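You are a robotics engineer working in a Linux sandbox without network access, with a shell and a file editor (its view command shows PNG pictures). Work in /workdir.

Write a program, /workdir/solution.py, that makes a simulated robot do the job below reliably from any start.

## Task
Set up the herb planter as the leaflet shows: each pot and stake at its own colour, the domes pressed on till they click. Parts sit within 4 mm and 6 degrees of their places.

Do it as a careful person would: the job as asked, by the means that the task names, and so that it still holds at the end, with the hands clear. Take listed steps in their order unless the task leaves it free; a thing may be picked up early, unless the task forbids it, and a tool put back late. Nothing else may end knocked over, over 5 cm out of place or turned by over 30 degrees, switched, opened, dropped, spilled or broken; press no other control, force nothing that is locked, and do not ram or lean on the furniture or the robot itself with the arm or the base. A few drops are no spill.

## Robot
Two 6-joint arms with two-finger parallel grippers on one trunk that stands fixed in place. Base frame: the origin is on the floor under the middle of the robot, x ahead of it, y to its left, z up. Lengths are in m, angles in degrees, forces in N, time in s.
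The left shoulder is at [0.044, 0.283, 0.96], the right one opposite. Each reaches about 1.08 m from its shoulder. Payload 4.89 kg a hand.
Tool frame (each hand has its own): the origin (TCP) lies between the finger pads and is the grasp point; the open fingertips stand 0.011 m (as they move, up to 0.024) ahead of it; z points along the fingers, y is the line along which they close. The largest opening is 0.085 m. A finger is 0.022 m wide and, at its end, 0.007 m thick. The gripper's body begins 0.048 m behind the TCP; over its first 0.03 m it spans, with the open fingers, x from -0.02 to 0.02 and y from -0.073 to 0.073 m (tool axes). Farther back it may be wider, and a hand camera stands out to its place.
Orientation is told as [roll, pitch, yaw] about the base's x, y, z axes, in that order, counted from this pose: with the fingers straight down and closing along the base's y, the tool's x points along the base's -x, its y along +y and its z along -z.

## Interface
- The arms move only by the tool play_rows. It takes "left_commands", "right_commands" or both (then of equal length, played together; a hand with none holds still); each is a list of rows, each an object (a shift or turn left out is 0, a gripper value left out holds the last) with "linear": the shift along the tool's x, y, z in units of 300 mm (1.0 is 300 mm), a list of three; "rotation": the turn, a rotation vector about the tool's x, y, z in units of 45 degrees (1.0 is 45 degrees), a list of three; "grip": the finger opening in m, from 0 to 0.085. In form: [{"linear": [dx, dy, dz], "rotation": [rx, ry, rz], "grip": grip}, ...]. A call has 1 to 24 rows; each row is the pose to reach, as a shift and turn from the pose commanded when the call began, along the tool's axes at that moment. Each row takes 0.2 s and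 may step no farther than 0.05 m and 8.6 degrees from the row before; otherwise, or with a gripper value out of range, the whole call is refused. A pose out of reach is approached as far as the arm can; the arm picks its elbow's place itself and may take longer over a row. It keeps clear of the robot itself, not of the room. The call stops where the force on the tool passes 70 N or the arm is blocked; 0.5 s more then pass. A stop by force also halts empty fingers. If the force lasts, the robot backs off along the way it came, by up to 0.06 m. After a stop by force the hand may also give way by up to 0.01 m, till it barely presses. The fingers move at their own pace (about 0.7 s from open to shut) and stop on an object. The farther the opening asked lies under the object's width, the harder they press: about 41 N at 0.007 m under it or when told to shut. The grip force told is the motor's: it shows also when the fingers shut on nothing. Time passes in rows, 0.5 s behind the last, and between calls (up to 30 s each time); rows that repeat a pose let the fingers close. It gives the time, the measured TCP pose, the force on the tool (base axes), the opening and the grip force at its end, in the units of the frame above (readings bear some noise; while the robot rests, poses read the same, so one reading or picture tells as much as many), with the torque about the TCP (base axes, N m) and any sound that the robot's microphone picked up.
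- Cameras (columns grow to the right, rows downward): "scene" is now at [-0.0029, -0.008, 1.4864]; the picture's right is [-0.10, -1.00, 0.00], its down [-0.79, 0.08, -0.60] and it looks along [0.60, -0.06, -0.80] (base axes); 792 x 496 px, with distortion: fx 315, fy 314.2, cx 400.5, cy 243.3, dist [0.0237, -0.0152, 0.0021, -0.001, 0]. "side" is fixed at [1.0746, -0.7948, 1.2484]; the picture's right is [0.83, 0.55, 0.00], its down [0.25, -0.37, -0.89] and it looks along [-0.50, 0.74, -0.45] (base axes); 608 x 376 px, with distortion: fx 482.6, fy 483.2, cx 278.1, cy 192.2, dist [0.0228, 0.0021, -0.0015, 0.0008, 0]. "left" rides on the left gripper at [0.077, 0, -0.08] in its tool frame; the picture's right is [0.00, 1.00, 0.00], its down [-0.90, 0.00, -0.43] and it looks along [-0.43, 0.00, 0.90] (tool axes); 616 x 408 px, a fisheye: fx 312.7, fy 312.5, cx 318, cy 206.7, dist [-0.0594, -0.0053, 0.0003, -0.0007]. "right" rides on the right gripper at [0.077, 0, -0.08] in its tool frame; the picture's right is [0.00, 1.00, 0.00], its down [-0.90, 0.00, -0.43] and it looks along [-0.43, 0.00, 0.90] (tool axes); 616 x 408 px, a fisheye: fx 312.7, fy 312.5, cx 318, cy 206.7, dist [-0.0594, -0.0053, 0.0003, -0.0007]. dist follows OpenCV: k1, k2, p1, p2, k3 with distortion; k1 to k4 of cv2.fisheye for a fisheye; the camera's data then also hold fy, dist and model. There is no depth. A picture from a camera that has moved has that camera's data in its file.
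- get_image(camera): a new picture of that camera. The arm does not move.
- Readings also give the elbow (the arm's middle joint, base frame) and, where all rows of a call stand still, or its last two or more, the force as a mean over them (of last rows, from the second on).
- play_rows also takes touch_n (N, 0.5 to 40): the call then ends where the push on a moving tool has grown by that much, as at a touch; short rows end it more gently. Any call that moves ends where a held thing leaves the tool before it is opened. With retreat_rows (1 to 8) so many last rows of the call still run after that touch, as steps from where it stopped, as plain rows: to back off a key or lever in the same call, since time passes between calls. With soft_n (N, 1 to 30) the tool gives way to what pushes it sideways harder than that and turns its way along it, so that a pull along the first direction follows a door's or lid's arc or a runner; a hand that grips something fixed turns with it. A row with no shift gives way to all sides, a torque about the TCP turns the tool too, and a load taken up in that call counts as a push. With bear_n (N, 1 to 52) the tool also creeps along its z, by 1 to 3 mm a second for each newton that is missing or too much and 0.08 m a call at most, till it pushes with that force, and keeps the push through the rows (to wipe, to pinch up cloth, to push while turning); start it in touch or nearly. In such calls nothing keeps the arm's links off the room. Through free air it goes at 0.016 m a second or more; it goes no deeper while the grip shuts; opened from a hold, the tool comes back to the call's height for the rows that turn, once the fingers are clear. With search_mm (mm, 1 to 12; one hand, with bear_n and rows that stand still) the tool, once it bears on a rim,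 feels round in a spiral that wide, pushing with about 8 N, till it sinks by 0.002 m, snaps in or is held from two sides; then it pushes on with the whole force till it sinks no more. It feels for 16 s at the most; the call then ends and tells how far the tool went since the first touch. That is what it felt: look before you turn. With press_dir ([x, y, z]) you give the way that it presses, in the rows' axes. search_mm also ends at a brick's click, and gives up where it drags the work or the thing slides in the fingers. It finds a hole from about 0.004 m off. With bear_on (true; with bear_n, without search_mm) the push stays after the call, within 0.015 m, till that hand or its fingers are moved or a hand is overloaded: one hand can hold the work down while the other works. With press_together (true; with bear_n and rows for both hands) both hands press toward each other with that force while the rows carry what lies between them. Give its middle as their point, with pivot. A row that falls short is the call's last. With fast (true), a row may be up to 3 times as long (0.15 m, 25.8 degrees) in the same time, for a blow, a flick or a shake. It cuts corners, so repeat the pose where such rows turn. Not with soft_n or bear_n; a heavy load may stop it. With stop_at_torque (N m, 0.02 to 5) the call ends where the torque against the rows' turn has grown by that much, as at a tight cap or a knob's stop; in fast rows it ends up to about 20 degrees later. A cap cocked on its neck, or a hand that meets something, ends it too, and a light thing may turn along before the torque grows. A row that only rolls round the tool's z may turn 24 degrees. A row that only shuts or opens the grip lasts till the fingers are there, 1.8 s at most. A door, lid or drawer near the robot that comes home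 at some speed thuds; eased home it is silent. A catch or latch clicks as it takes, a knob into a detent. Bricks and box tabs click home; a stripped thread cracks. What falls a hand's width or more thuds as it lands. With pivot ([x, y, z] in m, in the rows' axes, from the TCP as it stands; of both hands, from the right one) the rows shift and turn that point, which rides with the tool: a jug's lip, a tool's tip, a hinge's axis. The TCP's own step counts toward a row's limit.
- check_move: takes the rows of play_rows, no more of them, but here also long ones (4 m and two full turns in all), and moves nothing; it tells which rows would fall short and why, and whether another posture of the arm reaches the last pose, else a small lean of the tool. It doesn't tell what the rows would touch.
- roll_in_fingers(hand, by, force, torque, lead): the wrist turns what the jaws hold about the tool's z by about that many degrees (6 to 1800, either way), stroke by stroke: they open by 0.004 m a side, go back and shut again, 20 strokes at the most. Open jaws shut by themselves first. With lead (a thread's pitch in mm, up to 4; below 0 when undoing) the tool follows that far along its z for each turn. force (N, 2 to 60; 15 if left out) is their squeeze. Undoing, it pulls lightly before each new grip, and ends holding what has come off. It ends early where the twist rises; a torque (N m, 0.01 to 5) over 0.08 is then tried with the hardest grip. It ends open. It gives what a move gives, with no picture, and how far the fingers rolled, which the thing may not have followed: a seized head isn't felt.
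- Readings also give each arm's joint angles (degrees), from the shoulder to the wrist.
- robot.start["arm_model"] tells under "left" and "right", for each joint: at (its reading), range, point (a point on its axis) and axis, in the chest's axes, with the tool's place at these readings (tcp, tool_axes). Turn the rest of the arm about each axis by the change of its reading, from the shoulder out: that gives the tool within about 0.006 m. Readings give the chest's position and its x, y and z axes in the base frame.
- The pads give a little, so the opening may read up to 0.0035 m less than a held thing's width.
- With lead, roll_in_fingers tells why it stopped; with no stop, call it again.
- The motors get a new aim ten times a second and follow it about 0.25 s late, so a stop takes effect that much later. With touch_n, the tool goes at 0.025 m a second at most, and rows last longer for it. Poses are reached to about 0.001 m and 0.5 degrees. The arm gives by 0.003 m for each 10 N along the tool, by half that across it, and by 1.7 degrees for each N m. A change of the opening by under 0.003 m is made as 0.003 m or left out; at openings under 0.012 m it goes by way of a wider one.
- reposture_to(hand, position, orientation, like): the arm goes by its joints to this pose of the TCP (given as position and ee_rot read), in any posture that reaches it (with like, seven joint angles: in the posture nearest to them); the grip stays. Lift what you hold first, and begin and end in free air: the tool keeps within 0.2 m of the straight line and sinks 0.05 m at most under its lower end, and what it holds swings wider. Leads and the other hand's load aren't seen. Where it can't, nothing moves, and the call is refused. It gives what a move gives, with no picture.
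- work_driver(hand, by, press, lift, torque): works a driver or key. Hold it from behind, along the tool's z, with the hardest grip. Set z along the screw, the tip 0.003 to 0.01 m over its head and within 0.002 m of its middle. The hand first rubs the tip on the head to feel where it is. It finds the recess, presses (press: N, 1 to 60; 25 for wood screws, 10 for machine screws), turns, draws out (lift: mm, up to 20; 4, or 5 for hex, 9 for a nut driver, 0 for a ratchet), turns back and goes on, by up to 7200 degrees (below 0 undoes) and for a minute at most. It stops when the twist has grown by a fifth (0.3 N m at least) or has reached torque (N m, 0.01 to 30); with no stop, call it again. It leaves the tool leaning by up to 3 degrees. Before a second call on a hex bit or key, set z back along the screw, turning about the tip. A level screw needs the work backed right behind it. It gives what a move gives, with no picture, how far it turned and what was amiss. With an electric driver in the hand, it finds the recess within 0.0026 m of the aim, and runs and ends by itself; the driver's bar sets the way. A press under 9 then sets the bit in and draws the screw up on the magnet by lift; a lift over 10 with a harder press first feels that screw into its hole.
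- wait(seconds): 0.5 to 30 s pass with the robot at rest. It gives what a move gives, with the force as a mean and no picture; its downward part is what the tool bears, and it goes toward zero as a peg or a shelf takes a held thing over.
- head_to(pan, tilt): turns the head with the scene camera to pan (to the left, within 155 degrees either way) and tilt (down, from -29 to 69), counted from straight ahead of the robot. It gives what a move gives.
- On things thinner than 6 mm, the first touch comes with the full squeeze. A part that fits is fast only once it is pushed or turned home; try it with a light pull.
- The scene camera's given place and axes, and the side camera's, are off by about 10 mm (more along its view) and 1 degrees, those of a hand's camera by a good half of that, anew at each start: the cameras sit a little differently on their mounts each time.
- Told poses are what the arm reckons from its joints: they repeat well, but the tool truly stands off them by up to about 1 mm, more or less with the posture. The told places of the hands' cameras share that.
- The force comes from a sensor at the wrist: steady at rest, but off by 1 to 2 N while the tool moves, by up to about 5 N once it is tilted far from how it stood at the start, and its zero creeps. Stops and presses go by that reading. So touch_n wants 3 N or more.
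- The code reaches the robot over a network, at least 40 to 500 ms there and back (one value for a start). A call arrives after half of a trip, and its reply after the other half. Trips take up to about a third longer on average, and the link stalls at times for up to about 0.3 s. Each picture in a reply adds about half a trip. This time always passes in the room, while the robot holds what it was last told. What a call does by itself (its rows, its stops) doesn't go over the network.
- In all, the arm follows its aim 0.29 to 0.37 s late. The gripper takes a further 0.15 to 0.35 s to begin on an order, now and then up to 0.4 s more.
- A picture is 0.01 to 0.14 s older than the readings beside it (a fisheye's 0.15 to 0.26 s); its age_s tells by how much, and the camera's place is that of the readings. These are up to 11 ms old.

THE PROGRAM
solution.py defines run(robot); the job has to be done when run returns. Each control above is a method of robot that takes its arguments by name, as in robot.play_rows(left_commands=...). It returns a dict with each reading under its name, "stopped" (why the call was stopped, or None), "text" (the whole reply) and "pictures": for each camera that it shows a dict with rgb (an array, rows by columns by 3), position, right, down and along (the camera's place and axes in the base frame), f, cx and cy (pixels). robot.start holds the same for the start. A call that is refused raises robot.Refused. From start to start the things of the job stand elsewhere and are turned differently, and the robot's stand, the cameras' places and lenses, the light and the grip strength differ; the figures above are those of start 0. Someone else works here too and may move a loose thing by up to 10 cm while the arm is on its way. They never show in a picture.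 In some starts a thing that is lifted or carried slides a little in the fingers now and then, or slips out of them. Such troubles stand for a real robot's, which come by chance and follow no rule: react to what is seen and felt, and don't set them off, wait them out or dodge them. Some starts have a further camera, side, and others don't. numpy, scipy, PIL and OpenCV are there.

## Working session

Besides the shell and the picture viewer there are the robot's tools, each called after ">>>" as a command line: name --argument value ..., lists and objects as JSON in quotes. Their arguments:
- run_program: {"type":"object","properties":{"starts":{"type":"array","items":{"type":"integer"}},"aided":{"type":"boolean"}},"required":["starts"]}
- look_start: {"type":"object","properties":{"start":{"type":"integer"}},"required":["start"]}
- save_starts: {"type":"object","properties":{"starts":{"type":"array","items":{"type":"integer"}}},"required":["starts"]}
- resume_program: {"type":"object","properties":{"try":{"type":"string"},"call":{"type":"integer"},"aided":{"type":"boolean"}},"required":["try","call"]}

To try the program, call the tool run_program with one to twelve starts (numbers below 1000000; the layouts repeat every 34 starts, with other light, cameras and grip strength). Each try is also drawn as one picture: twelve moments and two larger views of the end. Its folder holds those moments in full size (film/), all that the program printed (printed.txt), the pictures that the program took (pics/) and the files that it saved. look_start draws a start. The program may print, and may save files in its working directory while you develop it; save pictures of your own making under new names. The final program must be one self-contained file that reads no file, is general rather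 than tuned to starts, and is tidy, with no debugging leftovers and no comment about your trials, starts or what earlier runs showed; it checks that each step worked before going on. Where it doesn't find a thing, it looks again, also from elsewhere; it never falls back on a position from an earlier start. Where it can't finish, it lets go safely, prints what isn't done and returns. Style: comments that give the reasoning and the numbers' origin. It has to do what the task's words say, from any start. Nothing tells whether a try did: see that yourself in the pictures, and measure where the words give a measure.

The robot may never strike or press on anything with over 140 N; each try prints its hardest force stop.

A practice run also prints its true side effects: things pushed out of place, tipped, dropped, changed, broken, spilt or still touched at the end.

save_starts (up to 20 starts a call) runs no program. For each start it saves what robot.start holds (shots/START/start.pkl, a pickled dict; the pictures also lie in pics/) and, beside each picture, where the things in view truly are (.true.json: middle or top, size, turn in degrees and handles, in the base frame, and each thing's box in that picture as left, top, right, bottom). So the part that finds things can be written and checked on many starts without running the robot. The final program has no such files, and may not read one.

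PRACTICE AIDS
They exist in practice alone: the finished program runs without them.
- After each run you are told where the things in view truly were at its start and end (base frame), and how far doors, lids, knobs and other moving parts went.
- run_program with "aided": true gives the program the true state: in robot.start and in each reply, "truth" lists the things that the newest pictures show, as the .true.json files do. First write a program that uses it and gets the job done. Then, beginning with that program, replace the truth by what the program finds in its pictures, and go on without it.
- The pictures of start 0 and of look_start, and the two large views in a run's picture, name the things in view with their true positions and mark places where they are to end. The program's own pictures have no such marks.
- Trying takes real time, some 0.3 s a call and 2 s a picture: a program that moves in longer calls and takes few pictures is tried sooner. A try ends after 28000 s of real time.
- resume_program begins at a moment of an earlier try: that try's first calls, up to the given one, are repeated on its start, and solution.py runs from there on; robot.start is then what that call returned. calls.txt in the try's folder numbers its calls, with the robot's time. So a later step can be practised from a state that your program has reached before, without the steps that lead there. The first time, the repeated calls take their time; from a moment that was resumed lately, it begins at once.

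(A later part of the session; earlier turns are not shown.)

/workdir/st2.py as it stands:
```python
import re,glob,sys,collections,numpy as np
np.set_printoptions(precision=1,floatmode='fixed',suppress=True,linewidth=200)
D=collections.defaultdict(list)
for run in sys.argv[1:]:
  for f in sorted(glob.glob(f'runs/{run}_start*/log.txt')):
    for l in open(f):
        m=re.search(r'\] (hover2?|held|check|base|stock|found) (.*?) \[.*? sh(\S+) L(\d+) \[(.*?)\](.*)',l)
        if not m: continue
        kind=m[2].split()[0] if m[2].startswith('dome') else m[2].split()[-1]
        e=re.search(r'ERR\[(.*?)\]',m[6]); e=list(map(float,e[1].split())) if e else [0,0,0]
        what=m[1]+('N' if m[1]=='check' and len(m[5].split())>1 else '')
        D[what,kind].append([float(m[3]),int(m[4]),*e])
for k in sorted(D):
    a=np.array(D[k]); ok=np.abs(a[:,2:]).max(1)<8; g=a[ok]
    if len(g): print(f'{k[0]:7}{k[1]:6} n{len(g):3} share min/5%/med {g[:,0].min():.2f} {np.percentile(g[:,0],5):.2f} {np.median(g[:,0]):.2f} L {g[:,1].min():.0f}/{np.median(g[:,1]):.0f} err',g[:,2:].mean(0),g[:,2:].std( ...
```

```bash
cd /workdir && grep -v candidate runs/023_start6/log.txt | grep -E " lamp |mast|MOVED|CHECK|PRINT" | tail -75 | cut -c1-210
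```

```text
[352 794s p71] plan lamp cost 8.6 left [ -1.7 319.2 791.4] r[  1.0 -15.0  -0.0] -> [ -2.1 197.8 992.1] r[ -1.0 -15.0  -0.0] 
[359 807s p73] base mast [  1.9 196.0 783.0] t0.2 y-0.2 q0.38 sh0.36 L56 [28 47] d[ 0.1  0.0 -0.1][ 0.4 -0.2 -0.0] ERR[-1.0  0.1  2.0] t0 y180
[359 807s p73] plan lamp cost 5.7 left [ -1.7 319.2 791.4] r[  1.0 -15.0  -0.0] -> [ -2.9 196.5 992.0] r[ -0.0 -15.0  -0.0] 
[363 816s p74] hover lamp [  0.4 320.5 752.3] t1.3 y-0.1 q0.61 sh0.59 L97 [61]  ERR[-2.1  0.5  0.6] t0 y-0
[363 816s p74] hover2 lamp [  1.9 320.1 751.0] t1.2 y-0.2 q0.59 sh0.58 L303 [56 63 50 73]  ERR[-0.6  0.1 -0.6] t0 y-0
[367 826s p74] gripped lamp [ -2.3 319.2 791.2] r[  1.0 -15.0  -0.0] F [ 0.7 -0.8  0.8] op 26.1 
[370 833s p74] MOVED grow lamp [  2.0 289.0 768.0] -> [   2.0  166.0 1045.0] t0 y-0
[370 833s p75] held lamp [   3.6  196.9 1025.5] t0.5 y-0.0 q0.66 sh0.63 L60 [65] slide[-0.8  0.1  6.5][ 0.2 -0.1 -0.5] s0.28/0.63 high None ERR[ 1.9  0.4 -2.3] t0 y-0
[370 833s p75] base mast [  1.9 196.1 783.0] t0.3 y-0.2 q0.54 sh0.50 L39 [53] d[0.0 0.0 0.0][ 0.3 -0.0  0.0] ERR[-1.0 -0.4  2.0] t0 y180
[372 838s p75] peck lamp [0.0 0.0] [ 0.4 -0.3 26.9] F [ 0.7 -0.4  1.2] op 26.1 
[374 840s p75] MOVED grow lamp [   2.0  166.0 1045.0] -> [  -1.0  164.0 1032.0] t0 y-0
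[374 840s p76] held lamp [   0.8  195.1 1013.6] t0.4 y0.4 q0.73 sh0.70 L60 [73] slide[ 1.0  0.0 -0.3][-0.2 -0.5 -0.3] s0.27/0.70 high -4.1 ERR[ 1.4  0.6 -1.5] t0 y-0
[374 840s p76] base mast [  2.0 195.9 783.0] t0.4 y-0.1 q0.59 sh0.55 L37 [59] d[ 0.0 -0.2 -0.0][-0.2 -0.1  0.1] ERR[-1.2 -0.3  2.0] t0 y180
[376 845s p76] peck lamp [-0.1  0.1] [ 0.9  0.1 26.9] F [ 0.6 -0.3  1.0] op 26.1 
[379 850s p76] peck lamp [-0.2  0.1] [ 0.1  0.0 27.0] F [ 0.8 -0.4  2.4] op 26.1 
[382 855s p76] peck lamp [-0.6  0.0] [-0.8  0.0 27.0] F [ 0.8 -0.5  1.7] op 26.1 
[384 858s p76] MOVED grow lamp [  -1.0  164.0 1032.0] -> [  -2.0  164.0 1061.0] t0 y-1
[384 858s p77] held lamp [  -0.1  195.5 1042.1] t0.5 y-0.1 q0.77 sh0.74 L60 [77] slide[-0.2 -0.1  0.4][ 0.0 -0.0 -0.1] s0.34/0.74 high -4.0 ERR[ 1.7  1.1 -1.7] t0 y-1
[384 858s p77] base mast [  2.1 195.9 783.0] t0.9 y-0.2 q0.52 sh0.48 L35 [51] d[ 0.1  0.1 -0.0][ 0.2 -0.5 -0.0] ERR[-1.9 -0.7  2.0] t0 y180
[386 863s p77] peck lamp [-0.6  0.0] [ 0.4  0.3 26.5] F [ 0.5 -0.1  1.8] op 26.1 
[391 871s p77] peck lamp [-0.7  0.0] [-0.2  0.6 26.8] F [ 0.8 -0.1  1.6] op 26.1 
[394 876s p77] peck lamp [-0.7 -0.1] [-0.2 -0.2 26.5] F [ 0.6 -0.5  1.5] op 26.1 
[396 879s p77] MOVED grow lamp [  -2.0  164.0 1061.0] -> [  -3.0  164.0 1046.0] t1 y-1
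[396 879s p78] held lamp [  -0.6  195.1 1027.4] t1.0 y-0.0 q0.68 sh0.65 L61 [67] slide[-0.6  0.1  0.0][-0.0 -0.1 -0.1] s0.32/0.65 high -4.5 ERR[ 2.5  0.5 -1.7] t1 y-1
[396 879s p78] base mast [  2.1 195.7 783.0] t0.9 y-0.1 q0.55 sh0.51 L39 [54] d[ 0.0 -0.2 -0.0][-0.2 -0.1  0.1] ERR[-2.0 -0.6  2.0] t0 y180
[399 886s p78] peck lamp [-0.7 -0.1] [-0.1 -0.2 26.8] F [ 0.7 -1.8  1.7] op 26.1 
[404 894s p78] peck lamp [-0.8  0.0] [-0.2 -0.3 26.8] F [ 0.5 -0.9  1.4] op 26.1 
[407 898s p78] peck lamp [-0.9  0.0] [-0.5  0.0 26.7] F [ 1.2 -0.5  1.5] op 26.1 
[409 901s p78] MOVED grow lamp [  -3.0  164.0 1046.0] -> [  -4.0  164.0 1032.0] t1 y-1
[409 901s p79] held lamp [  -2.3  195.9 1013.5] t1.3 y0.2 q0.77 sh0.74 L60 [77] slide[ 1.0 -0.0 -0.8][-0.1 -0.3 -0.1] s0.34/0.74 high -4.3 ERR[ 1.5  0.6 -1.7] t1 y-1
[409 901s p79] base mast [  2.1 195.7 783.0] t0.9 y-0.1 q0.57 sh0.53 L37 [57] d[0.0 0.0 0.0][ 0.1 -0.0 -0.0] ERR[-2.0 -0.8  2.0] t0 y180
[411 906s p79] peck lamp [-0.9  0.0] [-0.3  0.1 27.1] F [ 0.3 -0.2  1.6] op 26.1 
[414 911s p79] peck lamp [-1.0 -0.1] [-0.5 -0.2 27.3] F [ 0.9 -0.2  1.7] op 26.1 
[417 916s p79] peck lamp [-1.0  0.0] [-0.2 -0.2 27.3] F [ 0.7 -0.3  1.0] op 26.1 
[419 919s p79] MOVED grow lamp [  -4.0  164.0 1032.0] -> [  -3.0  164.0 1062.0] t0 y-1
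[419 919s p80] held lamp [  -1.4  194.9 1042.7] t0.7 y-0.3 q0.76 sh0.72 L61 [75] slide[-0.6  0.0  0.5][ 0.0  0.0 -0.0] s0.33/0.72 high -3.7 ERR[ 1.6  0.4 -2.4] t0 y-1
[419 919s p80] base mast [  2.1 195.7 783.0] t1.0 y-0.0 q0.49 sh0.45 L35 [48] d[ 0.0 -0.1 -0.0][-0.0 -0.0  0.0] ERR[-2.1 -0.8  2.0] t0 y180
[422 926s p80] peck lamp [-1.0  0.0] [-0.7 -0.0 27.0] F [ 0.2 -0.5  1.2] op 26.1 
[426 932s p80] peck lamp [-1.2 -0.3] [-1.0  0.1 27.0] F [ 0.6 -1.3  1.4] op 26.1 
[431 940s p80] peck lamp [ 1.5 -0.1] [ 2.2 -0.1 27.1] F [ 0.8 -0.4  2.0] op 26.1 
[433 943s p80] MOVED grow lamp [  -3.0  164.0 1062.0] -> [  -2.0  164.0 1047.0] t0 y-1
[433 943s p81] held lamp [   1.3  194.8 1027.5] t0.8 y-0.2 q0.74 sh0.71 L62 [74] slide[-0.5 -0.1  0.8][ 0.0  0.2 -0.0] s0.34/0.71 high -3.9 ERR[ 2.8  0.3 -2.3] t0 y-1
[433 943s p81] base mast [  2.1 195.6 783.0] t1.1 y-0.0 q0.58 sh0.54 L38 [58] d[ 0.0 -0.0 -0.0][-0.0 -0.1  0.0] ERR[-2.2 -0.8  2.0] t0 y180
[436 949s p81] peck lamp [ 1.5 -0.1] [ 1.7 -0.3 26.4] F [ 0.0 -0.9  1.7] op 26.1 
[441 957s p81] peck lamp [-0.6  0.7] [ 0.1  1.0 26.5] F [ 1.1 -0.3  1.8] op 26.1 
[446 965s p81] peck lamp [-1.0 -0.6] [-0.7  0.1 26.2] F [ 0.6 -0.8  2.0] op 26.1 
[448 968s p81] MOVED grow lamp [  -2.0  164.0 1047.0] -> [  -5.0  162.0 1032.0] t1 y-0
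[448 968s p82] held lamp [  -2.6  194.1 1013.1] t1.6 y0.3 q0.71 sh0.68 L60 [71] slide[ 0.8 -0.1 -1.0][ 0.0 -0.2  0.0] s0.32/0.68 high -4.8 ERR[ 1.9  1.0 -1.9] t1 y-0
[448 968s p82] base mast [  1.9 195.5 783.0] t0.4 y0.0 q0.66 sh0.61 L38 [65] d[-0.2 -0.2  0.0][-0.2  0.7  0.0] ERR[-1.3 -0.6  2.0] t0 y180
[450 972s p82] peck lamp [-1.0 -0.6] [-0.7 -0.7 27.3] F [ 0.6 -0.8  1.6] op 26.1 
[455 980s p82] peck lamp [-0.7  0.7] [-0.1  0.6 27.1] F [ 0.9 -0.5  1.7] op 26.1 
[458 985s p82] peck lamp [-0.8  0.7] [-0.7  0.1 27.4] F [ 0.3 -0.5  1.8] op 26.1 
[460 988s p82] MOVED grow lamp [  -5.0  162.0 1032.0] -> [  -2.0  165.0 1062.0] t1 y-0
[460 988s p83] held lamp [   0.4  195.9 1042.1] t0.7 y-0.5 q0.73 sh0.70 L60 [73] slide[-1.4  0.2  1.4][0.1 0.9 0.8] s0.34/0.70 high -3.6 ERR[ 2.3 -0.1 -2.9] t1 y-0
[460 988s p83] base mast [  2.1 195.5 783.0] t0.8 y0.1 q0.51 sh0.47 L35 [51] d[ 0.1  0.0 -0.0][ 0.0 -0.4  0.0] ERR[-1.9 -0.6  2.0] t0 y180
[463 995s p83] peck lamp [-0.8  0.7] [ 0.1  0.6 25.8] F [ 1.7 -0.5  2.0] op 26.1 
[466 1000s p83] peck lamp [-0.8  0.7] [-0.5  1.3 25.7] F [ 0.9 -0.3  1.0] op 26.1 
[469 1005s p83] peck lamp [-0.8  0.6] [-0.6  0.3 25.8] F [ 0.6 -1.0  2.0] op 26.1 
[471 1008s p83] MOVED grow lamp [  -2.0  165.0 1062.0] -> [  -4.0  164.0 1046.0] t1 y-0
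[471 1008s p84] held lamp [  -2.2  196.4 1027.9] t1.4 y0.5 q0.70 sh0.66 L60 [69] slide[ 1.0  0.1 -1.2][-0.1 -0.6 -0.5] s0.28/0.66 high -5.2 ERR[ 1.7  1.1 -1.3] t1 y-0
[471 1008s p84] base mast [  2.0 195.5 783.0] t0.8 y0.1 q0.52 sh0.49 L39 [52] d[-0.0  0.0 -0.0][-0.0 -0.0  0.0] ERR[-2.0 -0.5  1.9] t0 y180
[473 1014s p84] peck lamp [-1.5 -0.4] [-0.9 -0.6 26.9] F [0.6 0.0 1.3] op 26.1 
[477 1020s p84] peck lamp [-0.8  0.7] [-1.1  0.8 27.0] F [ 0.9 -0.3  1.1] op 26.1 
[480 1025s p84] peck lamp [ 1.1 -0.4] [ 1.9 -0.4 26.9] F [ 0.6 -0.6  1.5] op 26.1 
[482 1027s p84] MOVED grow lamp [  -4.0  164.0 1046.0] -> [  -2.0  164.0 1032.0] t0 y-0
[482 1027s p85] held lamp [   0.1  195.4 1012.4] t1.0 y0.1 q0.72 sh0.69 L60 [72] slide[ 0.6 -0.1  0.1][-0.1 -0.2 -0.1] s0.29/0.69 high -4.1 ERR[ 1.8  0.9 -2.6] t0 y-0
[482 1027s p85] base mast [  1.9 195.6 782.9] t0.5 y0.0 q0.52 sh0.48 L38 [51] d[-0.1  0.1 -0.0][-0.1  0.3 -0.0] ERR[-1.5 -0.3  1.9] t0 y180
[486 1037s p85] peck lamp [ 1.2 -0.2] [ 0.0 -0.1 -2.6] F [ 0.9 -0.7  0.4] op 26.1 
[489 1041s p85] MOVED grow lamp [  -2.0  164.0 1032.0] -> [  2.0 162.0 967.0] t3 y-0
[489 1041s p86] base mast [  2.0 195.9 782.9] t1.1 y0.1 q0.55 sh0.48 L20 [54] d[0.0 0.3 0.0][ 1.1 -0.1  0.0] ERR[-1.0  0.3  1.9] t1 y180
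[489 1041s p86] check lamp [  0.3 193.5 951.4] t2.9 y-0.0 q0.71 sh0.69 L88 [71] off[ 0.2  0.3 -0.6][ 1.9  0.7 -0.1] ERR[-1.3  0.3 -0.2] t3 y-0
[502 1071s p90] check mast [  1.7 196.3 781.5] t1.0 y-1.2 q0.64 sh0.59 L40 [59 66 79 35] off[ 0.3  0.2 -0.0][ 0.9 -0.1 -0.9] ERR[-0.4  0.6  0.5] t1 y180
[502 1071s p90] check lamp [  0.9 193.1 950.0] t3.2 y-0.0 q0.59 sh0.58 L475 [54 60 54 63] off[-0.4 -0.4 -0.4][2.2 0.5 1.2] ERR[-0.6 -0.1 -1.7] t3 y-0
[503 1080s p90] PRINT The planter is set up.
[503 1080s p90] END [('pot deck', [1, 133, 821], 0), ('basil seedling pot', [-107, 142, 816], 0), ('basil stake', [-107, 101, 815], 0), ('dill seedling pot', [-45, 141, 816], 0), ('dill stake', [-43, 100, 815],
```

```bash
cd /workdir && grep -v candidate runs/023_start11/log.txt | grep -n "PRINT no grasp" | cut -c1-100; grep -v candidate runs/023_start11/log.txt | awk '/check lamp/{f=1} f' | grep -v "^.*stock" | cut -c1-200 | head -70
```

```text
268:[428 803s p86] PRINT no grasp reaches the purple pot
288:[447 862s p90] PRINT no grasp reaches the purple pot
308:[466 921s p94] PRINT no grasp reaches the dome for the yellow pot
[393 741s p77] check lamp [  1.1 193.9 944.8] t0.5 y0.1 q0.67 sh0.65 L138 [66] off[-0.7 -2.2 -3.9][0.6 0.5 0.2] ERR[-1.0  2.4 -5.4] t3 y-0
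[393 741s p77] plan lamp cost 1.1 left [  1.2 193.6 982.8] r[0.0 0.0 0.0] -> [  1.5 196.2 986.8] r[-0.0 -0.0 -0.0] 
[400 752s p79] base mast [  2.8 195.6 779.8] t0.3 y-0.2 q0.21 sh0.13 L5 [26  0] d[-0.0 -0.0  0.0][0.0 0.1 0.0] ERR[-0.8  2.1 -1.2] t1 y180
[400 752s p79] base mast [  3.3 195.2 779.8] t0.3 y-0.2 q0.26 sh0.18 L7 [35  0] d[ 0.5 -0.4  0.0][0.4 0.2 0.0] ERR[-0.1  1.1 -1.2] t1 y180
[400 752s p79] plan lamp cost 1.1 left [  1.2 193.6 982.8] r[0.0 0.0 0.0] -> [  1.5 196.2 986.8] r[-0.0 -0.0 -0.0] 
[403 758s p80] hover lamp [  2.8 192.4 945.8] t0.5 y-0.1 q0.64 sh0.62 L91 [64]  ERR[ 0.6  0.9 -4.4] t3 y-0
[403 758s p80] hover2 lamp [  1.4 193.0 947.9] t0.6 y-0.0 q0.56 sh0.55 L228 [55 56]  ERR[-0.8  1.4 -2.4] t3 y-0
[407 765s p80] gripped lamp [  1.4 192.6 985.9] r[ 1.0  0.0 -0.0] F [ 1.1  0.4 -0.2] op 25.8 
[410 769s p80] MOVED grow lamp [  2.0 161.0 967.0] -> [   3.0  164.0 1048.0] t1 y-0
[410 769s p81] held lamp [   3.8  196.5 1029.1] t0.6 y0.4 q0.72 sh0.68 L61 [71] slide[-1.6  0.4 -0.4][-0.2 -0.2 -0.4] s0.58/0.68 high None ERR[ 0.9  1.6 -1.9] t1 y-0
[410 769s p81] base mast [  2.8 195.7 779.8] t0.3 y-0.1 q0.61 sh0.55 L27 [61] d[-0.1  0.1 -0.0][-0.1  0.2  0.0] ERR[-0.5 -0.5 -1.2] t0 y180
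[412 775s p81] peck lamp [0.0 0.0] [-0.1 -0.2 -0.5] F [1.4 0.7 0.4] op 25.8 
[415 779s p81] MOVED grow lamp [   3.0  164.0 1048.0] -> [  2.0 161.0 967.0] t3 y-0
[415 779s p82] base mast [  2.8 196.0 779.8] t0.9 y-0.1 q0.58 sh0.46 L11 [57] d[0.1 0.3 0.0][ 1.0 -0.2  0.0] ERR[-0.9  0.8 -1.2] t1 y180
[415 779s p82] check lamp [  1.4 193.2 949.4] t2.0 y-0.1 q0.72 sh0.70 L83 [72] off[-0.3 -0.4  0.6][1.1 0.5 0.1] ERR[-0.7  1.2 -1.7] t3 y-0
[428 803s p86] searching tank 4
[428 803s p86] found tank [  0.7 132.2 818.3] t0.1 y0.1 q0.70 sh0.63 L410 [74 64 66 68]  
[428 803s p86] check deck [  0.7 132.1 816.0] t3.9 y0.0 q0.73 sh0.72 L295 [77 75 62 73] off[-0.0 -0.1 -3.4][-3.8  0.2 -0.0] ERR[-1.3  0.1 -1.0] t0 y-0
[428 803s p86] check green pot [-107.5  137.6  780.6] t3.6 y0.0 q0.00 sh0.24 L2 [0 0 0 0] off[-0.0 -0.1  0.7][ 0.2 -0.1 -0.0] ERR[-0.6 -1.6 -0.5] t0 y-5
[428 803s p86] check yellow pot [-44.3 137.2 780.7] t3.4 y0.0 q0.76 sh0.54 L7 [ 0 76  0  0] off[ 0.2 -0.5  1.0][0.5 0.2 0.0] ERR[-0.8 -1.8 -0.4] t0 y183
[428 803s p86] check purple pot [ 45.8 137.7 783.7] t4.0 y0.0 q0.77 sh0.65 L16 [86 72  0  0] off[ 0.2 -0.2  4.4][-0.1  0.1  0.0] ERR[-1.3 -0.3  2.6] t0 y-69
[428 803s p86] check red pot [108.9 137.6 780.2] t3.7 y-0.0 q0.00 sh0.07 L0 [0 0 0 0] off[ 0.3 -0.2  1.1][0.3 0.6 0.0] ERR[-1.6 -0.3 -0.9] t0 y-45
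[428 803s p86] check dome for the green pot [-107.2  140.5  821.0] t0.8 y0.1 q0.65 sh0.60 L73 [51 78 58 54] off[0.1 0.2 0.7][ 3.1 -0.5  0.0] ERR[-0.5 -0.5 -0.5] t0 y66
[428 803s p86] check dome for the yellow pot [-44.6 140.0 820.6] t1.1 y0.1 q0.66 sh0.62 L58 [63 74 53  0] off[-0.3 -0.4  0.5][2.9 0.3 0.0] ERR[-1.2 -0.6 -0.9] t0 y79
[428 803s p86] check dome for the purple pot [ 46.1 139.8 820.3] t1.4 y0.0 q0.71 sh0.66 L57 [76 74 32  0] off[ 0.4 -0.7  0.5][ 2.5 -0.3 -0.0] ERR[-1.3 -0.1 -1.2] t0 y4
[428 803s p86] check dome for the red pot [109.1 140.3 820.7] t0.8 y0.0 q0.71 sh0.65 L69 [73 79 32 55] off[ 0.5 -0.1  1.1][ 3.1 -0.2 -0.0] ERR[-1.8  0.6 -0.8] t0 y-16
[428 803s p86] check green stake [-107.3   97.2  788.6] t1.9 y-0.0 q0.58 sh0.49 L16 [69  0 53  0] off[0.1 0.1 0.0][ 2.0 -0.2 -0.1] ERR[-0.9 -1.5  1.6] t0 y-0
[428 803s p86] check yellow stake [-44.2  97.0 786.4] t3.0 y0.2 q0.80 sh0.67 L16 [76 82  0  0] off[ 0.2  0.1 -2.1][0.9 0.2 0.1] ERR[-2.0 -1.5 -0.7] t0 y-0
[428 803s p86] check purple stake [ 45.6  97.3 788.3] t2.6 y0.2 q0.60 sh0.52 L20 [67 49  0  0] off[0.1 0.2 0.2][ 1.3 -0.1  0.2] ERR[-1.4 -0.9  1.3] t0 y-0
[428 803s p86] check red stake [108.7  97.4 788.2] t2.4 y0.1 q0.55 sh0.48 L20 [68  0 41  0] off[0.1 0.2 0.3][ 1.5 -0.1  0.1] ERR[-0.6 -0.5  1.2] t0 y-0
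[428 803s p86] check gauge [141.5 101.1 760.3] t2.7 y0.1 q0.64 sh0.57 L24 [62 58 69  0] off[ 0.0  0.8 -2.1][ 1.2 -0.5  0.0] ERR[-1.3 -0.7 -1.2] t0 y85
[428 803s p86] check mast [  0.7 196.5 783.2] t1.1 y-0.7 q0.61 sh0.56 L40 [52 62 74  0] off[ 0.1  0.1 -0.1][ 1.1  0.3 -0.8] ERR[-1.7  1.0  2.1] t1 y180
[428 803s p86] check lamp [  1.0 193.2 950.0] t3.0 y-0.1 q0.57 sh0.57 L468 [63 57 51 57] off[-0.8 -0.4 -2.1][1.9 0.0 0.6] ERR[-1.2  1.0 -1.6] t3 y-0
[428 803s p86] PRINT no grasp reaches the purple pot
[428 803s p86] trouble purple pot
[447 862s p90] searching tank 4
[447 862s p90] check deck [  0.3 130.9 822.7] t2.5 y-0.0 q0.39 sh0.45 L210 [44 24 27  0] off[-0.4 -1.3  3.4][ 2.6  0.5 -0.1] ERR[-1.7 -1.5  5.7] t0 y-0
[447 862s p90] check green pot [-108.0  140.5  788.1] t2.5 y-0.0 q0.00 sh0.00 L0 [0 0] off[ 0.0  0.0 -0.0][-0.0 -0.0 -0.0] ERR[-0.9 -2.4  7.1] t0 y-5
[447 862s p90] check yellow pot [-44.8 141.0 787.7] t2.1 y-0.0 q0.00 sh0.00 L0 [0 0 0 0] off[0.2 0.5 0.1][-0.6  0.3  0.0] ERR[-1.1 -1.2  6.7] t0 y183
[447 862s p90] check red pot [108.1 140.2 786.7] t2.6 y-0.0 q0.00 sh0.11 L2 [0 0 0 0] off[ 0.1 -0.2  0.6][ 0.0  0.1 -0.0] ERR[-2.5 -1.5  5.7] t0 y-45
[447 862s p90] check dome for the green pot [-107.7  139.6  828.2] t1.8 y-0.1 q0.00 sh0.00 L0 [0 0] off[-0.0  0.9 -0.4][-0.8 -0.0 -0.0] ERR[-0.6 -2.4  6.7] t0 y66
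[447 862s p90] check dome for the yellow pot [-44.5 139.2 825.2] t1.5 y-0.0 q0.43 sh0.42 L114 [67  9  0  0] off[ 0.2  0.3 -2.8][-1.1  0.2 -0.0] ERR[-1.0 -2.4  3.7] t0 y79
[447 862s p90] check dome for the purple pot [ 44.7 139.9 823.7] t1.5 y-0.1 q0.62 sh0.54 L43 [ 0  0 62  0] off[-0.6  1.1 -3.6][-1.5 -1.6 -0.0] ERR[-3.1 -0.9  2.2] t0 y4
[447 862s p90] check dome for the red pot [107.9 138.6 824.0] t2.5 y-0.1 q0.27 sh0.27 L51 [ 0 31  0 26] off[-0.5 -0.1 -2.6][-0.0 -0.2 -0.0] ERR[-3.0 -2.5  2.5] t0 y-16
[447 862s p90] check green stake [-108.0   99.5  790.3] t0.7 y0.1 q0.42 sh0.36 L19 [18 67  0] off[ 0.0  0.1 -2.0][-2.4  0.2  0.1] ERR[-1.3 -0.2  3.3] t0 y-0
[447 862s p90] check yellow stake [-44.7  99.3 788.8] t2.8 y-0.2 q0.29 sh0.26 L29 [61 24  7  0] off[ 0.3 -0.1 -2.9][ 0.0  0.7 -0.2] ERR[-2.1 -1.9  1.8] t0 y-0
[447 862s p90] check purple stake [ 45.0  99.4 787.7] t2.5 y0.0 q0.33 sh0.29 L21 [53 12  0  0] off[ 0.0  0.0 -3.3][-0.1  0.1  0.0] ERR[-1.8 -1.2  0.6] t0 y-0
[447 862s p90] check red stake [107.9  99.1 787.5] t2.3 y0.1 q0.33 sh0.29 L20 [ 6  0 51  0] off[-0.1 -0.1 -2.9][-0.3  0.3  0.1] ERR[-1.0 -1.0  0.4] t0 y-0
[447 862s p90] check gauge [140.8 104.7 763.7] t0.4 y0.0 q0.63 sh0.57 L26 [86  0 44  0] off[ 0.0 -0.6 -1.5][-2.7 -0.1  0.0] ERR[-1.5  1.0  2.2] t0 y85
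[447 862s p90] check mast [  1.1 196.5 783.2] t1.0 y-0.5 q0.54 sh0.49 L33 [30 74 59  0] off[ 0.5  0.0 -0.1][ 1.1 -0.3 -0.5] ERR[-2.5  1.0  2.2] t1 y180
[447 862s p90] check lamp [  0.2 193.5 952.2] t1.0 y-0.5 q0.00 sh0.00 L0 [] off[-0.0 -0.0 -0.0][0.0 0.0 0.0] ERR[-2.3  1.9  1.6] t3 y-0
[447 862s p90] PRINT no grasp reaches the purple pot
[447 862s p90] trouble purple pot
[466 921s p94] searching tank 4
[466 921s p94] check deck [ -1.1 130.7 820.8] t0.7 y0.0 q0.43 sh0.49 L185 [52 33 29  0] off[-1.8 -1.5  1.5][-0.6  0.1 -0.1] ERR[-3.1 -1.5  3.8] t0 y-0
[466 921s p94] check green pot [-109.2  138.5  785.0] t0.9 y0.0 q0.00 sh0.18 L1 [0 0] off[ 0.0  0.2 -0.0][-0.3 -0.0 -0.0] ERR[-2.2 -2.3  3.9] t0 y-5
[466 921s p94] check yellow pot [-45.9 138.3 784.5] t0.8 y0.0 q0.00 sh0.00 L0 [0 0 0 0] off[ 0.3  0.0 -0.4][ 0.0  0.4 -0.0] ERR[-2.4 -2.3  3.5] t0 y183
[466 921s p94] check red pot [106.8 138.3 784.4] t0.7 y0.0 q0.00 sh0.00 L0 [0 0 0 0] off[-0.0  0.0 -0.1][-0.1 -0.1 -0.0] ERR[-4.1 -1.3  3.4] t0 y-45
[466 921s p94] check dome for the green pot [-109.1  139.3  825.4] t1.0 y0.0 q0.78 sh0.41 L3 [77  0] off[-0.0  0.6 -0.0][-0.4  0.0 -0.0] ERR[-2.2 -1.6  3.9] t0 y66
[466 921s p94] check dome for the yellow pot [-44.5 139.3 820.5] t1.6 y-0.1 q0.66 sh0.63 L86 [64 68  0  0] off[ 1.6  0.7 -4.8][-0.8  0.4 -0.1] ERR[-1.1 -1.0 -1.0] t0 y79
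[466 921s p94] check dome for the purple pot [ 44.7 139.5 823.5] t0.9 y-0.0 q0.61 sh0.53 L47 [83  0 59  0] off[ 0.8  0.8 -1.6][ 1.1 -1.0 -0.0] ERR[-2.9 -1.1  2.0] t0 y4
[466 921s p94] check dome for the red pot [106.8 139.9 822.8] t0.9 y0.0 q0.73 sh0.63 L46 [ 0  0 72  0] off[-0.1  1.2 -2.2][ 1.0 -1.0  0.0] ERR[-4.5 -0.3  1.3] t0 y-16
[466 921s p94] check green stake [-108.7   97.5  790.5] t2.2 y0.2 q0.41 sh0.36 L21 [20 60  0] off[ 0.5  0.2 -0.9][-1.3  0.7  0.2] ERR[-1.9 -1.1  3.5] t0 y-0
[466 921s p94] check yellow stake [-45.9  97.1 789.1] t2.6 y0.1 q0.59 sh0.54 L30 [51 46 76  0] off[ 0.2 -0.2 -2.2][-1.9 -0.1  0.1] ERR[-3.9 -1.6  2.1] t0 y-0
[466 921s p94] check purple stake [ 43.8  97.2 788.8] t2.8 y-0.1 q0.67 sh0.59 L22 [67 65  0  0] off[-0.1 -0.1 -2.3][-2.0  0.5 -0.1] ERR[-3.0 -0.9  1.8] t0 y-0
[466 921s p94] check red stake [106.6  97.5 787.9] t2.4 y0.2 q0.70 sh0.61 L20 [57  0 78  0] off[-0.2  0.2 -3.1][-1.8 -0.2  0.2] ERR[-2.7 -0.4  0.9] t0 y-0
[466 921s p94] check gauge [140.1 102.4 765.0] t1.9 y0.0 q0.50 sh0.45 L26 [55  0 45  0] off[ 0.3  0.4 -0.9][-1.1  0.7  0.0] ERR[-1.9 -0.0  3.5] t0 y85
[466 921s p94] check mast [  0.6 196.5 783.1] t1.2 y0.6 q0.52 sh0.48 L34 [38 69 51  0] off[ 0.0  0.1 -0.1][1.3 0.4 0.6] ERR[-1.7  0.7  2.1] t1 y180
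[466 921s p94] check lamp [  1.9 193.1 952.1] t1.2 y0.6 q0.00 sh0.00 L0 [] off[-0.0  0.0  0.0][ 0.0 -0.0 -0.0] ERR[0.2 1.4 1.5] t3 y-0
[466 921s p94] PRINT no grasp reaches the dome for the yellow pot
```

```bash
cd /workdir && python st2.py 023 2>&1 | tail -50 | cut -c1-200
```

```text
base   deck   n324 share min/5%/med 0.26 0.49 0.65 L 26/108 err [-0.3 -0.2 -0.1] [0.6 0.5 0.5] bad 
base   mast   n 55 share min/5%/med 0.00 0.00 0.48 L 0/35 err [-0.6  0.1  0.0] [0.7 0.9 1.2] bad 
base   tank   n 48 share min/5%/med 0.53 0.54 0.65 L 20/78 err [0.0 0.0 0.0] [0.0 0.0 0.0] bad 
check  deck   n 26 share min/5%/med 0.69 0.69 0.75 L 128/184 err [ 0.0  0.6 -1.0] [0.5 0.7 0.7] bad 
check  dome   n 45 share min/5%/med 0.00 0.53 0.62 L 0/51 err [-0.3 -0.3  0.0] [0.6 0.7 0.6] bad 
check  gauge  n 11 share min/5%/med 0.54 0.55 0.62 L 12/16 err [ 0.3 -0.1 -0.3] [0.9 0.6 0.7] bad 
check  lamp   n 16 share min/5%/med 0.00 0.00 0.69 L 0/86 err [-0.3  1.0 -0.8] [0.8 0.8 1.8] bad 
check  mast   n 11 share min/5%/med 0.66 0.68 0.71 L 58/58 err [-0.2  0.4 -0.2] [0.6 0.7 0.9] bad 
check  pot    n 59 share min/5%/med 0.53 0.55 0.67 L 31/61 err [ 0.0  0.3 -0.5] [0.7 0.9 1.0] bad 
check  stake  n 44 share min/5%/med 0.54 0.55 0.65 L 12/13 err [-0.3 -0.2 -0.5] [0.7 0.4 0.6] bad 
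checkN deck   n 18 share min/5%/med 0.45 0.48 0.66 L 146/310 err [-0.3 -0.6  0.1] [1.1 0.7 2.0] bad 
checkN dome   n 66 share min/5%/med 0.00 0.41 0.61 L 0/64 err [-0.2 -0.4 -0.5] [1.2 0.9 1.6] bad 
checkN gauge  n 17 share min/5%/med 0.42 0.44 0.57 L 3/24 err [-0.2 -0.1 -0.5] [0.9 0.9 1.5] bad 
checkN lamp   n 13 share min/5%/med 0.49 0.53 0.57 L 449/467 err [-0.2  0.4 -1.5] [0.7 0.6 0.4] bad 
checkN mast   n 17 share min/5%/med 0.48 0.49 0.58 L 30/40 err [-0.5  0.3  1.4] [0.9 0.7 1.1] bad 
checkN pot    n 80 share min/5%/med 0.00 0.00 0.37 L 0/3 err [-0.0 -0.5  0.5] [1.1 0.9 1.8] bad 
checkN stake  n 67 share min/5%/med 0.26 0.36 0.61 L 10/20 err [-0.3 -0.7 -0.1] [1.2 0.7 1.3] bad 
found  dome   n 48 share min/5%/med 0.30 0.32 0.40 L 64/110 err [ 0.1  0.1 -0.3] [0.6 0.7 0.7] bad 
found  gauge  n 12 share min/5%/med 0.33 0.42 0.57 L 51/55 err [-0.4 -0.3 -0.9] [0.8 0.4 0.5] bad 
found  lamp   n 12 share min/5%/med 0.50 0.53 0.59 L 233/251 err [-0.2 -0.1 -0.3] [1.0 0.5 0.7] bad 
found  mast   n 12 share min/5%/med 0.54 0.55 0.59 L 150/172 err [-0.2  0.0 -0.5] [1.0 0.6 0.7] bad 
found  pot    n 51 share min/5%/med 0.30 0.46 0.60 L 86/113 err [-0.1 -0.3  0.2] [0.6 0.5 0.7] bad [44.0]
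found  stake  n 49 share min/5%/med 0.42 0.47 0.56 L 17/29 err [-0.5 -0.2  0.0] [1.1 0.4 0.6] bad 
found  tank   n 16 share min/5%/med 0.37 0.37 0.46 L 91/408 err [0.0 0.0 0.0] [0.0 0.0 0.0] bad 
held   deck   n 12 share min/5%/med 0.71 0.71 0.72 L 329/350 err [-0.3 -0.0 -0.4] [0.6 0.4 0.6] bad 
held   dome   n 44 share min/5%/med 0.42 0.43 0.51 L 54/57 err [-0.2 -0.1 -0.2] [0.5 0.4 0.6] bad 
held   gauge  n 13 share min/5%/med 0.42 0.50 0.61 L 12/37 err [-0.0 -0.1 -1.0] [0.8 0.5 1.0] bad 
held   lamp   n 24 share min/5%/med 0.56 0.57 0.66 L 57/60 err [ 1.1  0.5 -1.4] [1.0 0.5 1.0] bad 
held   mast   n 13 share min/5%/med 0.56 0.56 0.65 L 46/46 err [-0.1  0.5 -0.2] [0.5 0.4 1.1] bad 
held   pot    n 47 share min/5%/med 0.39 0.43 0.50 L 65/73 err [-0.4 -0.3  0.6] [0.6 0.5 0.8] bad 
held   stake  n 72 share min/5%/med 0.40 0.45 0.53 L 20/21 err [-0.2 -0.1 -0.4] [0.6 0.6 0.7] bad 
hover  deck   n 12 share min/5%/med 0.70 0.70 0.73 L 401/424 err [-0.0 -0.1 -0.6] [0.7 0.3 0.4] bad 
hover  dome   n 44 share min/5%/med 0.49 0.50 0.55 L 57/59 err [-0.3 -0.1  0.0] [0.5 0.4 0.9] bad 
hover  gauge  n 11 share min/5%/med 0.53 0.55 0.60 L 14/27 err [-0.5 -0.2 -0.8] [0.5 0.3 0.5] bad 
hover  lamp   n 12 share min/5%/med 0.49 0.51 0.59 L 89/98 err [-1.0  0.3  0.3] [0.9 0.6 1.5] bad 
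hover  mast   n 11 share min/5%/med 0.48 0.50 0.55 L 74/74 err [-0.4 -0.0 -1.3] [0.5 0.5 0.6] bad 
hover  pot    n 52 share min/5%/med 0.37 0.63 0.69 L 58/78 err [-0.1 -0.2  0.2] [0.7 0.4 0.7] bad [68.0]
hover  stake  n 44 share min/5%/med 0.46 0.51 0.60 L 12/13 err [-0.0 -0.1 -0.2] [0.7 0.4 0.4] bad 
hover2 deck   n 12 share min/5%/med 0.58 0.60 0.71 L 1531/1586 err [-0.1 -0.1 -0.4] [0.5 0.4 0.4] bad 
hover2 dome   n 44 share min/5%/med 0.37 0.38 0.46 L 124/169 err [-0.2 -0.1 -0.1] [0.5 0.4 0.6] bad 
hover2 gauge  n 11 share min/5%/med 0.52 0.54 0.59 L 65/80 err [-0.5 -0.3 -0.8] [0.5 0.4 0.6] bad 
hover2 lamp   n 12 share min/5%/med 0.44 0.48 0.56 L 228/322 err [-0.5 -0.0 -0.6] [0.7 0.6 0.9] bad 
hover2 mast   n 11 share min/5%/med 0.52 0.53 0.56 L 228/246 err [-0.4 -0.2 -0.9] [0.6 0.5 0.7] bad 
hover2 pot    n 52 share min/5%/med 0.38 0.48 0.63 L 77/191 err [-0.0 -0.2  0.2] [0.7 0.4 0.6] bad [49.0]
hover2 stake  n 44 share min/5%/med 0.42 0.45 0.58 L 31/43 err [-0.1 -0.2 -0.1] [0.7 0.4 0.4] bad 
stock  dome   n  1 share min/5%/med 0.64 0.64 0.64 L 139/139 err [-0.9 -0.4 -0.9] [0.0 0.0 0.0] bad 
stock  pot    n 28 share min/5%/med 0.00 0.00 0.51 L 0/214 err [ 0.5  0.1 -0.2] [0.6 0.5 1.1] bad 
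stock  stake  n 40 share min/5%/med 0.56 0.57 0.65 L 22/34 err [ 0.3 -0.4 -0.9] [0.2 0.4 0.7] bad 
stock  tank   n 32 share min/5%/med 0.42 0.46 0.58 L 82/262 err [0.0 0.0 0.0] [0.0 0.0 0.0] bad 
```

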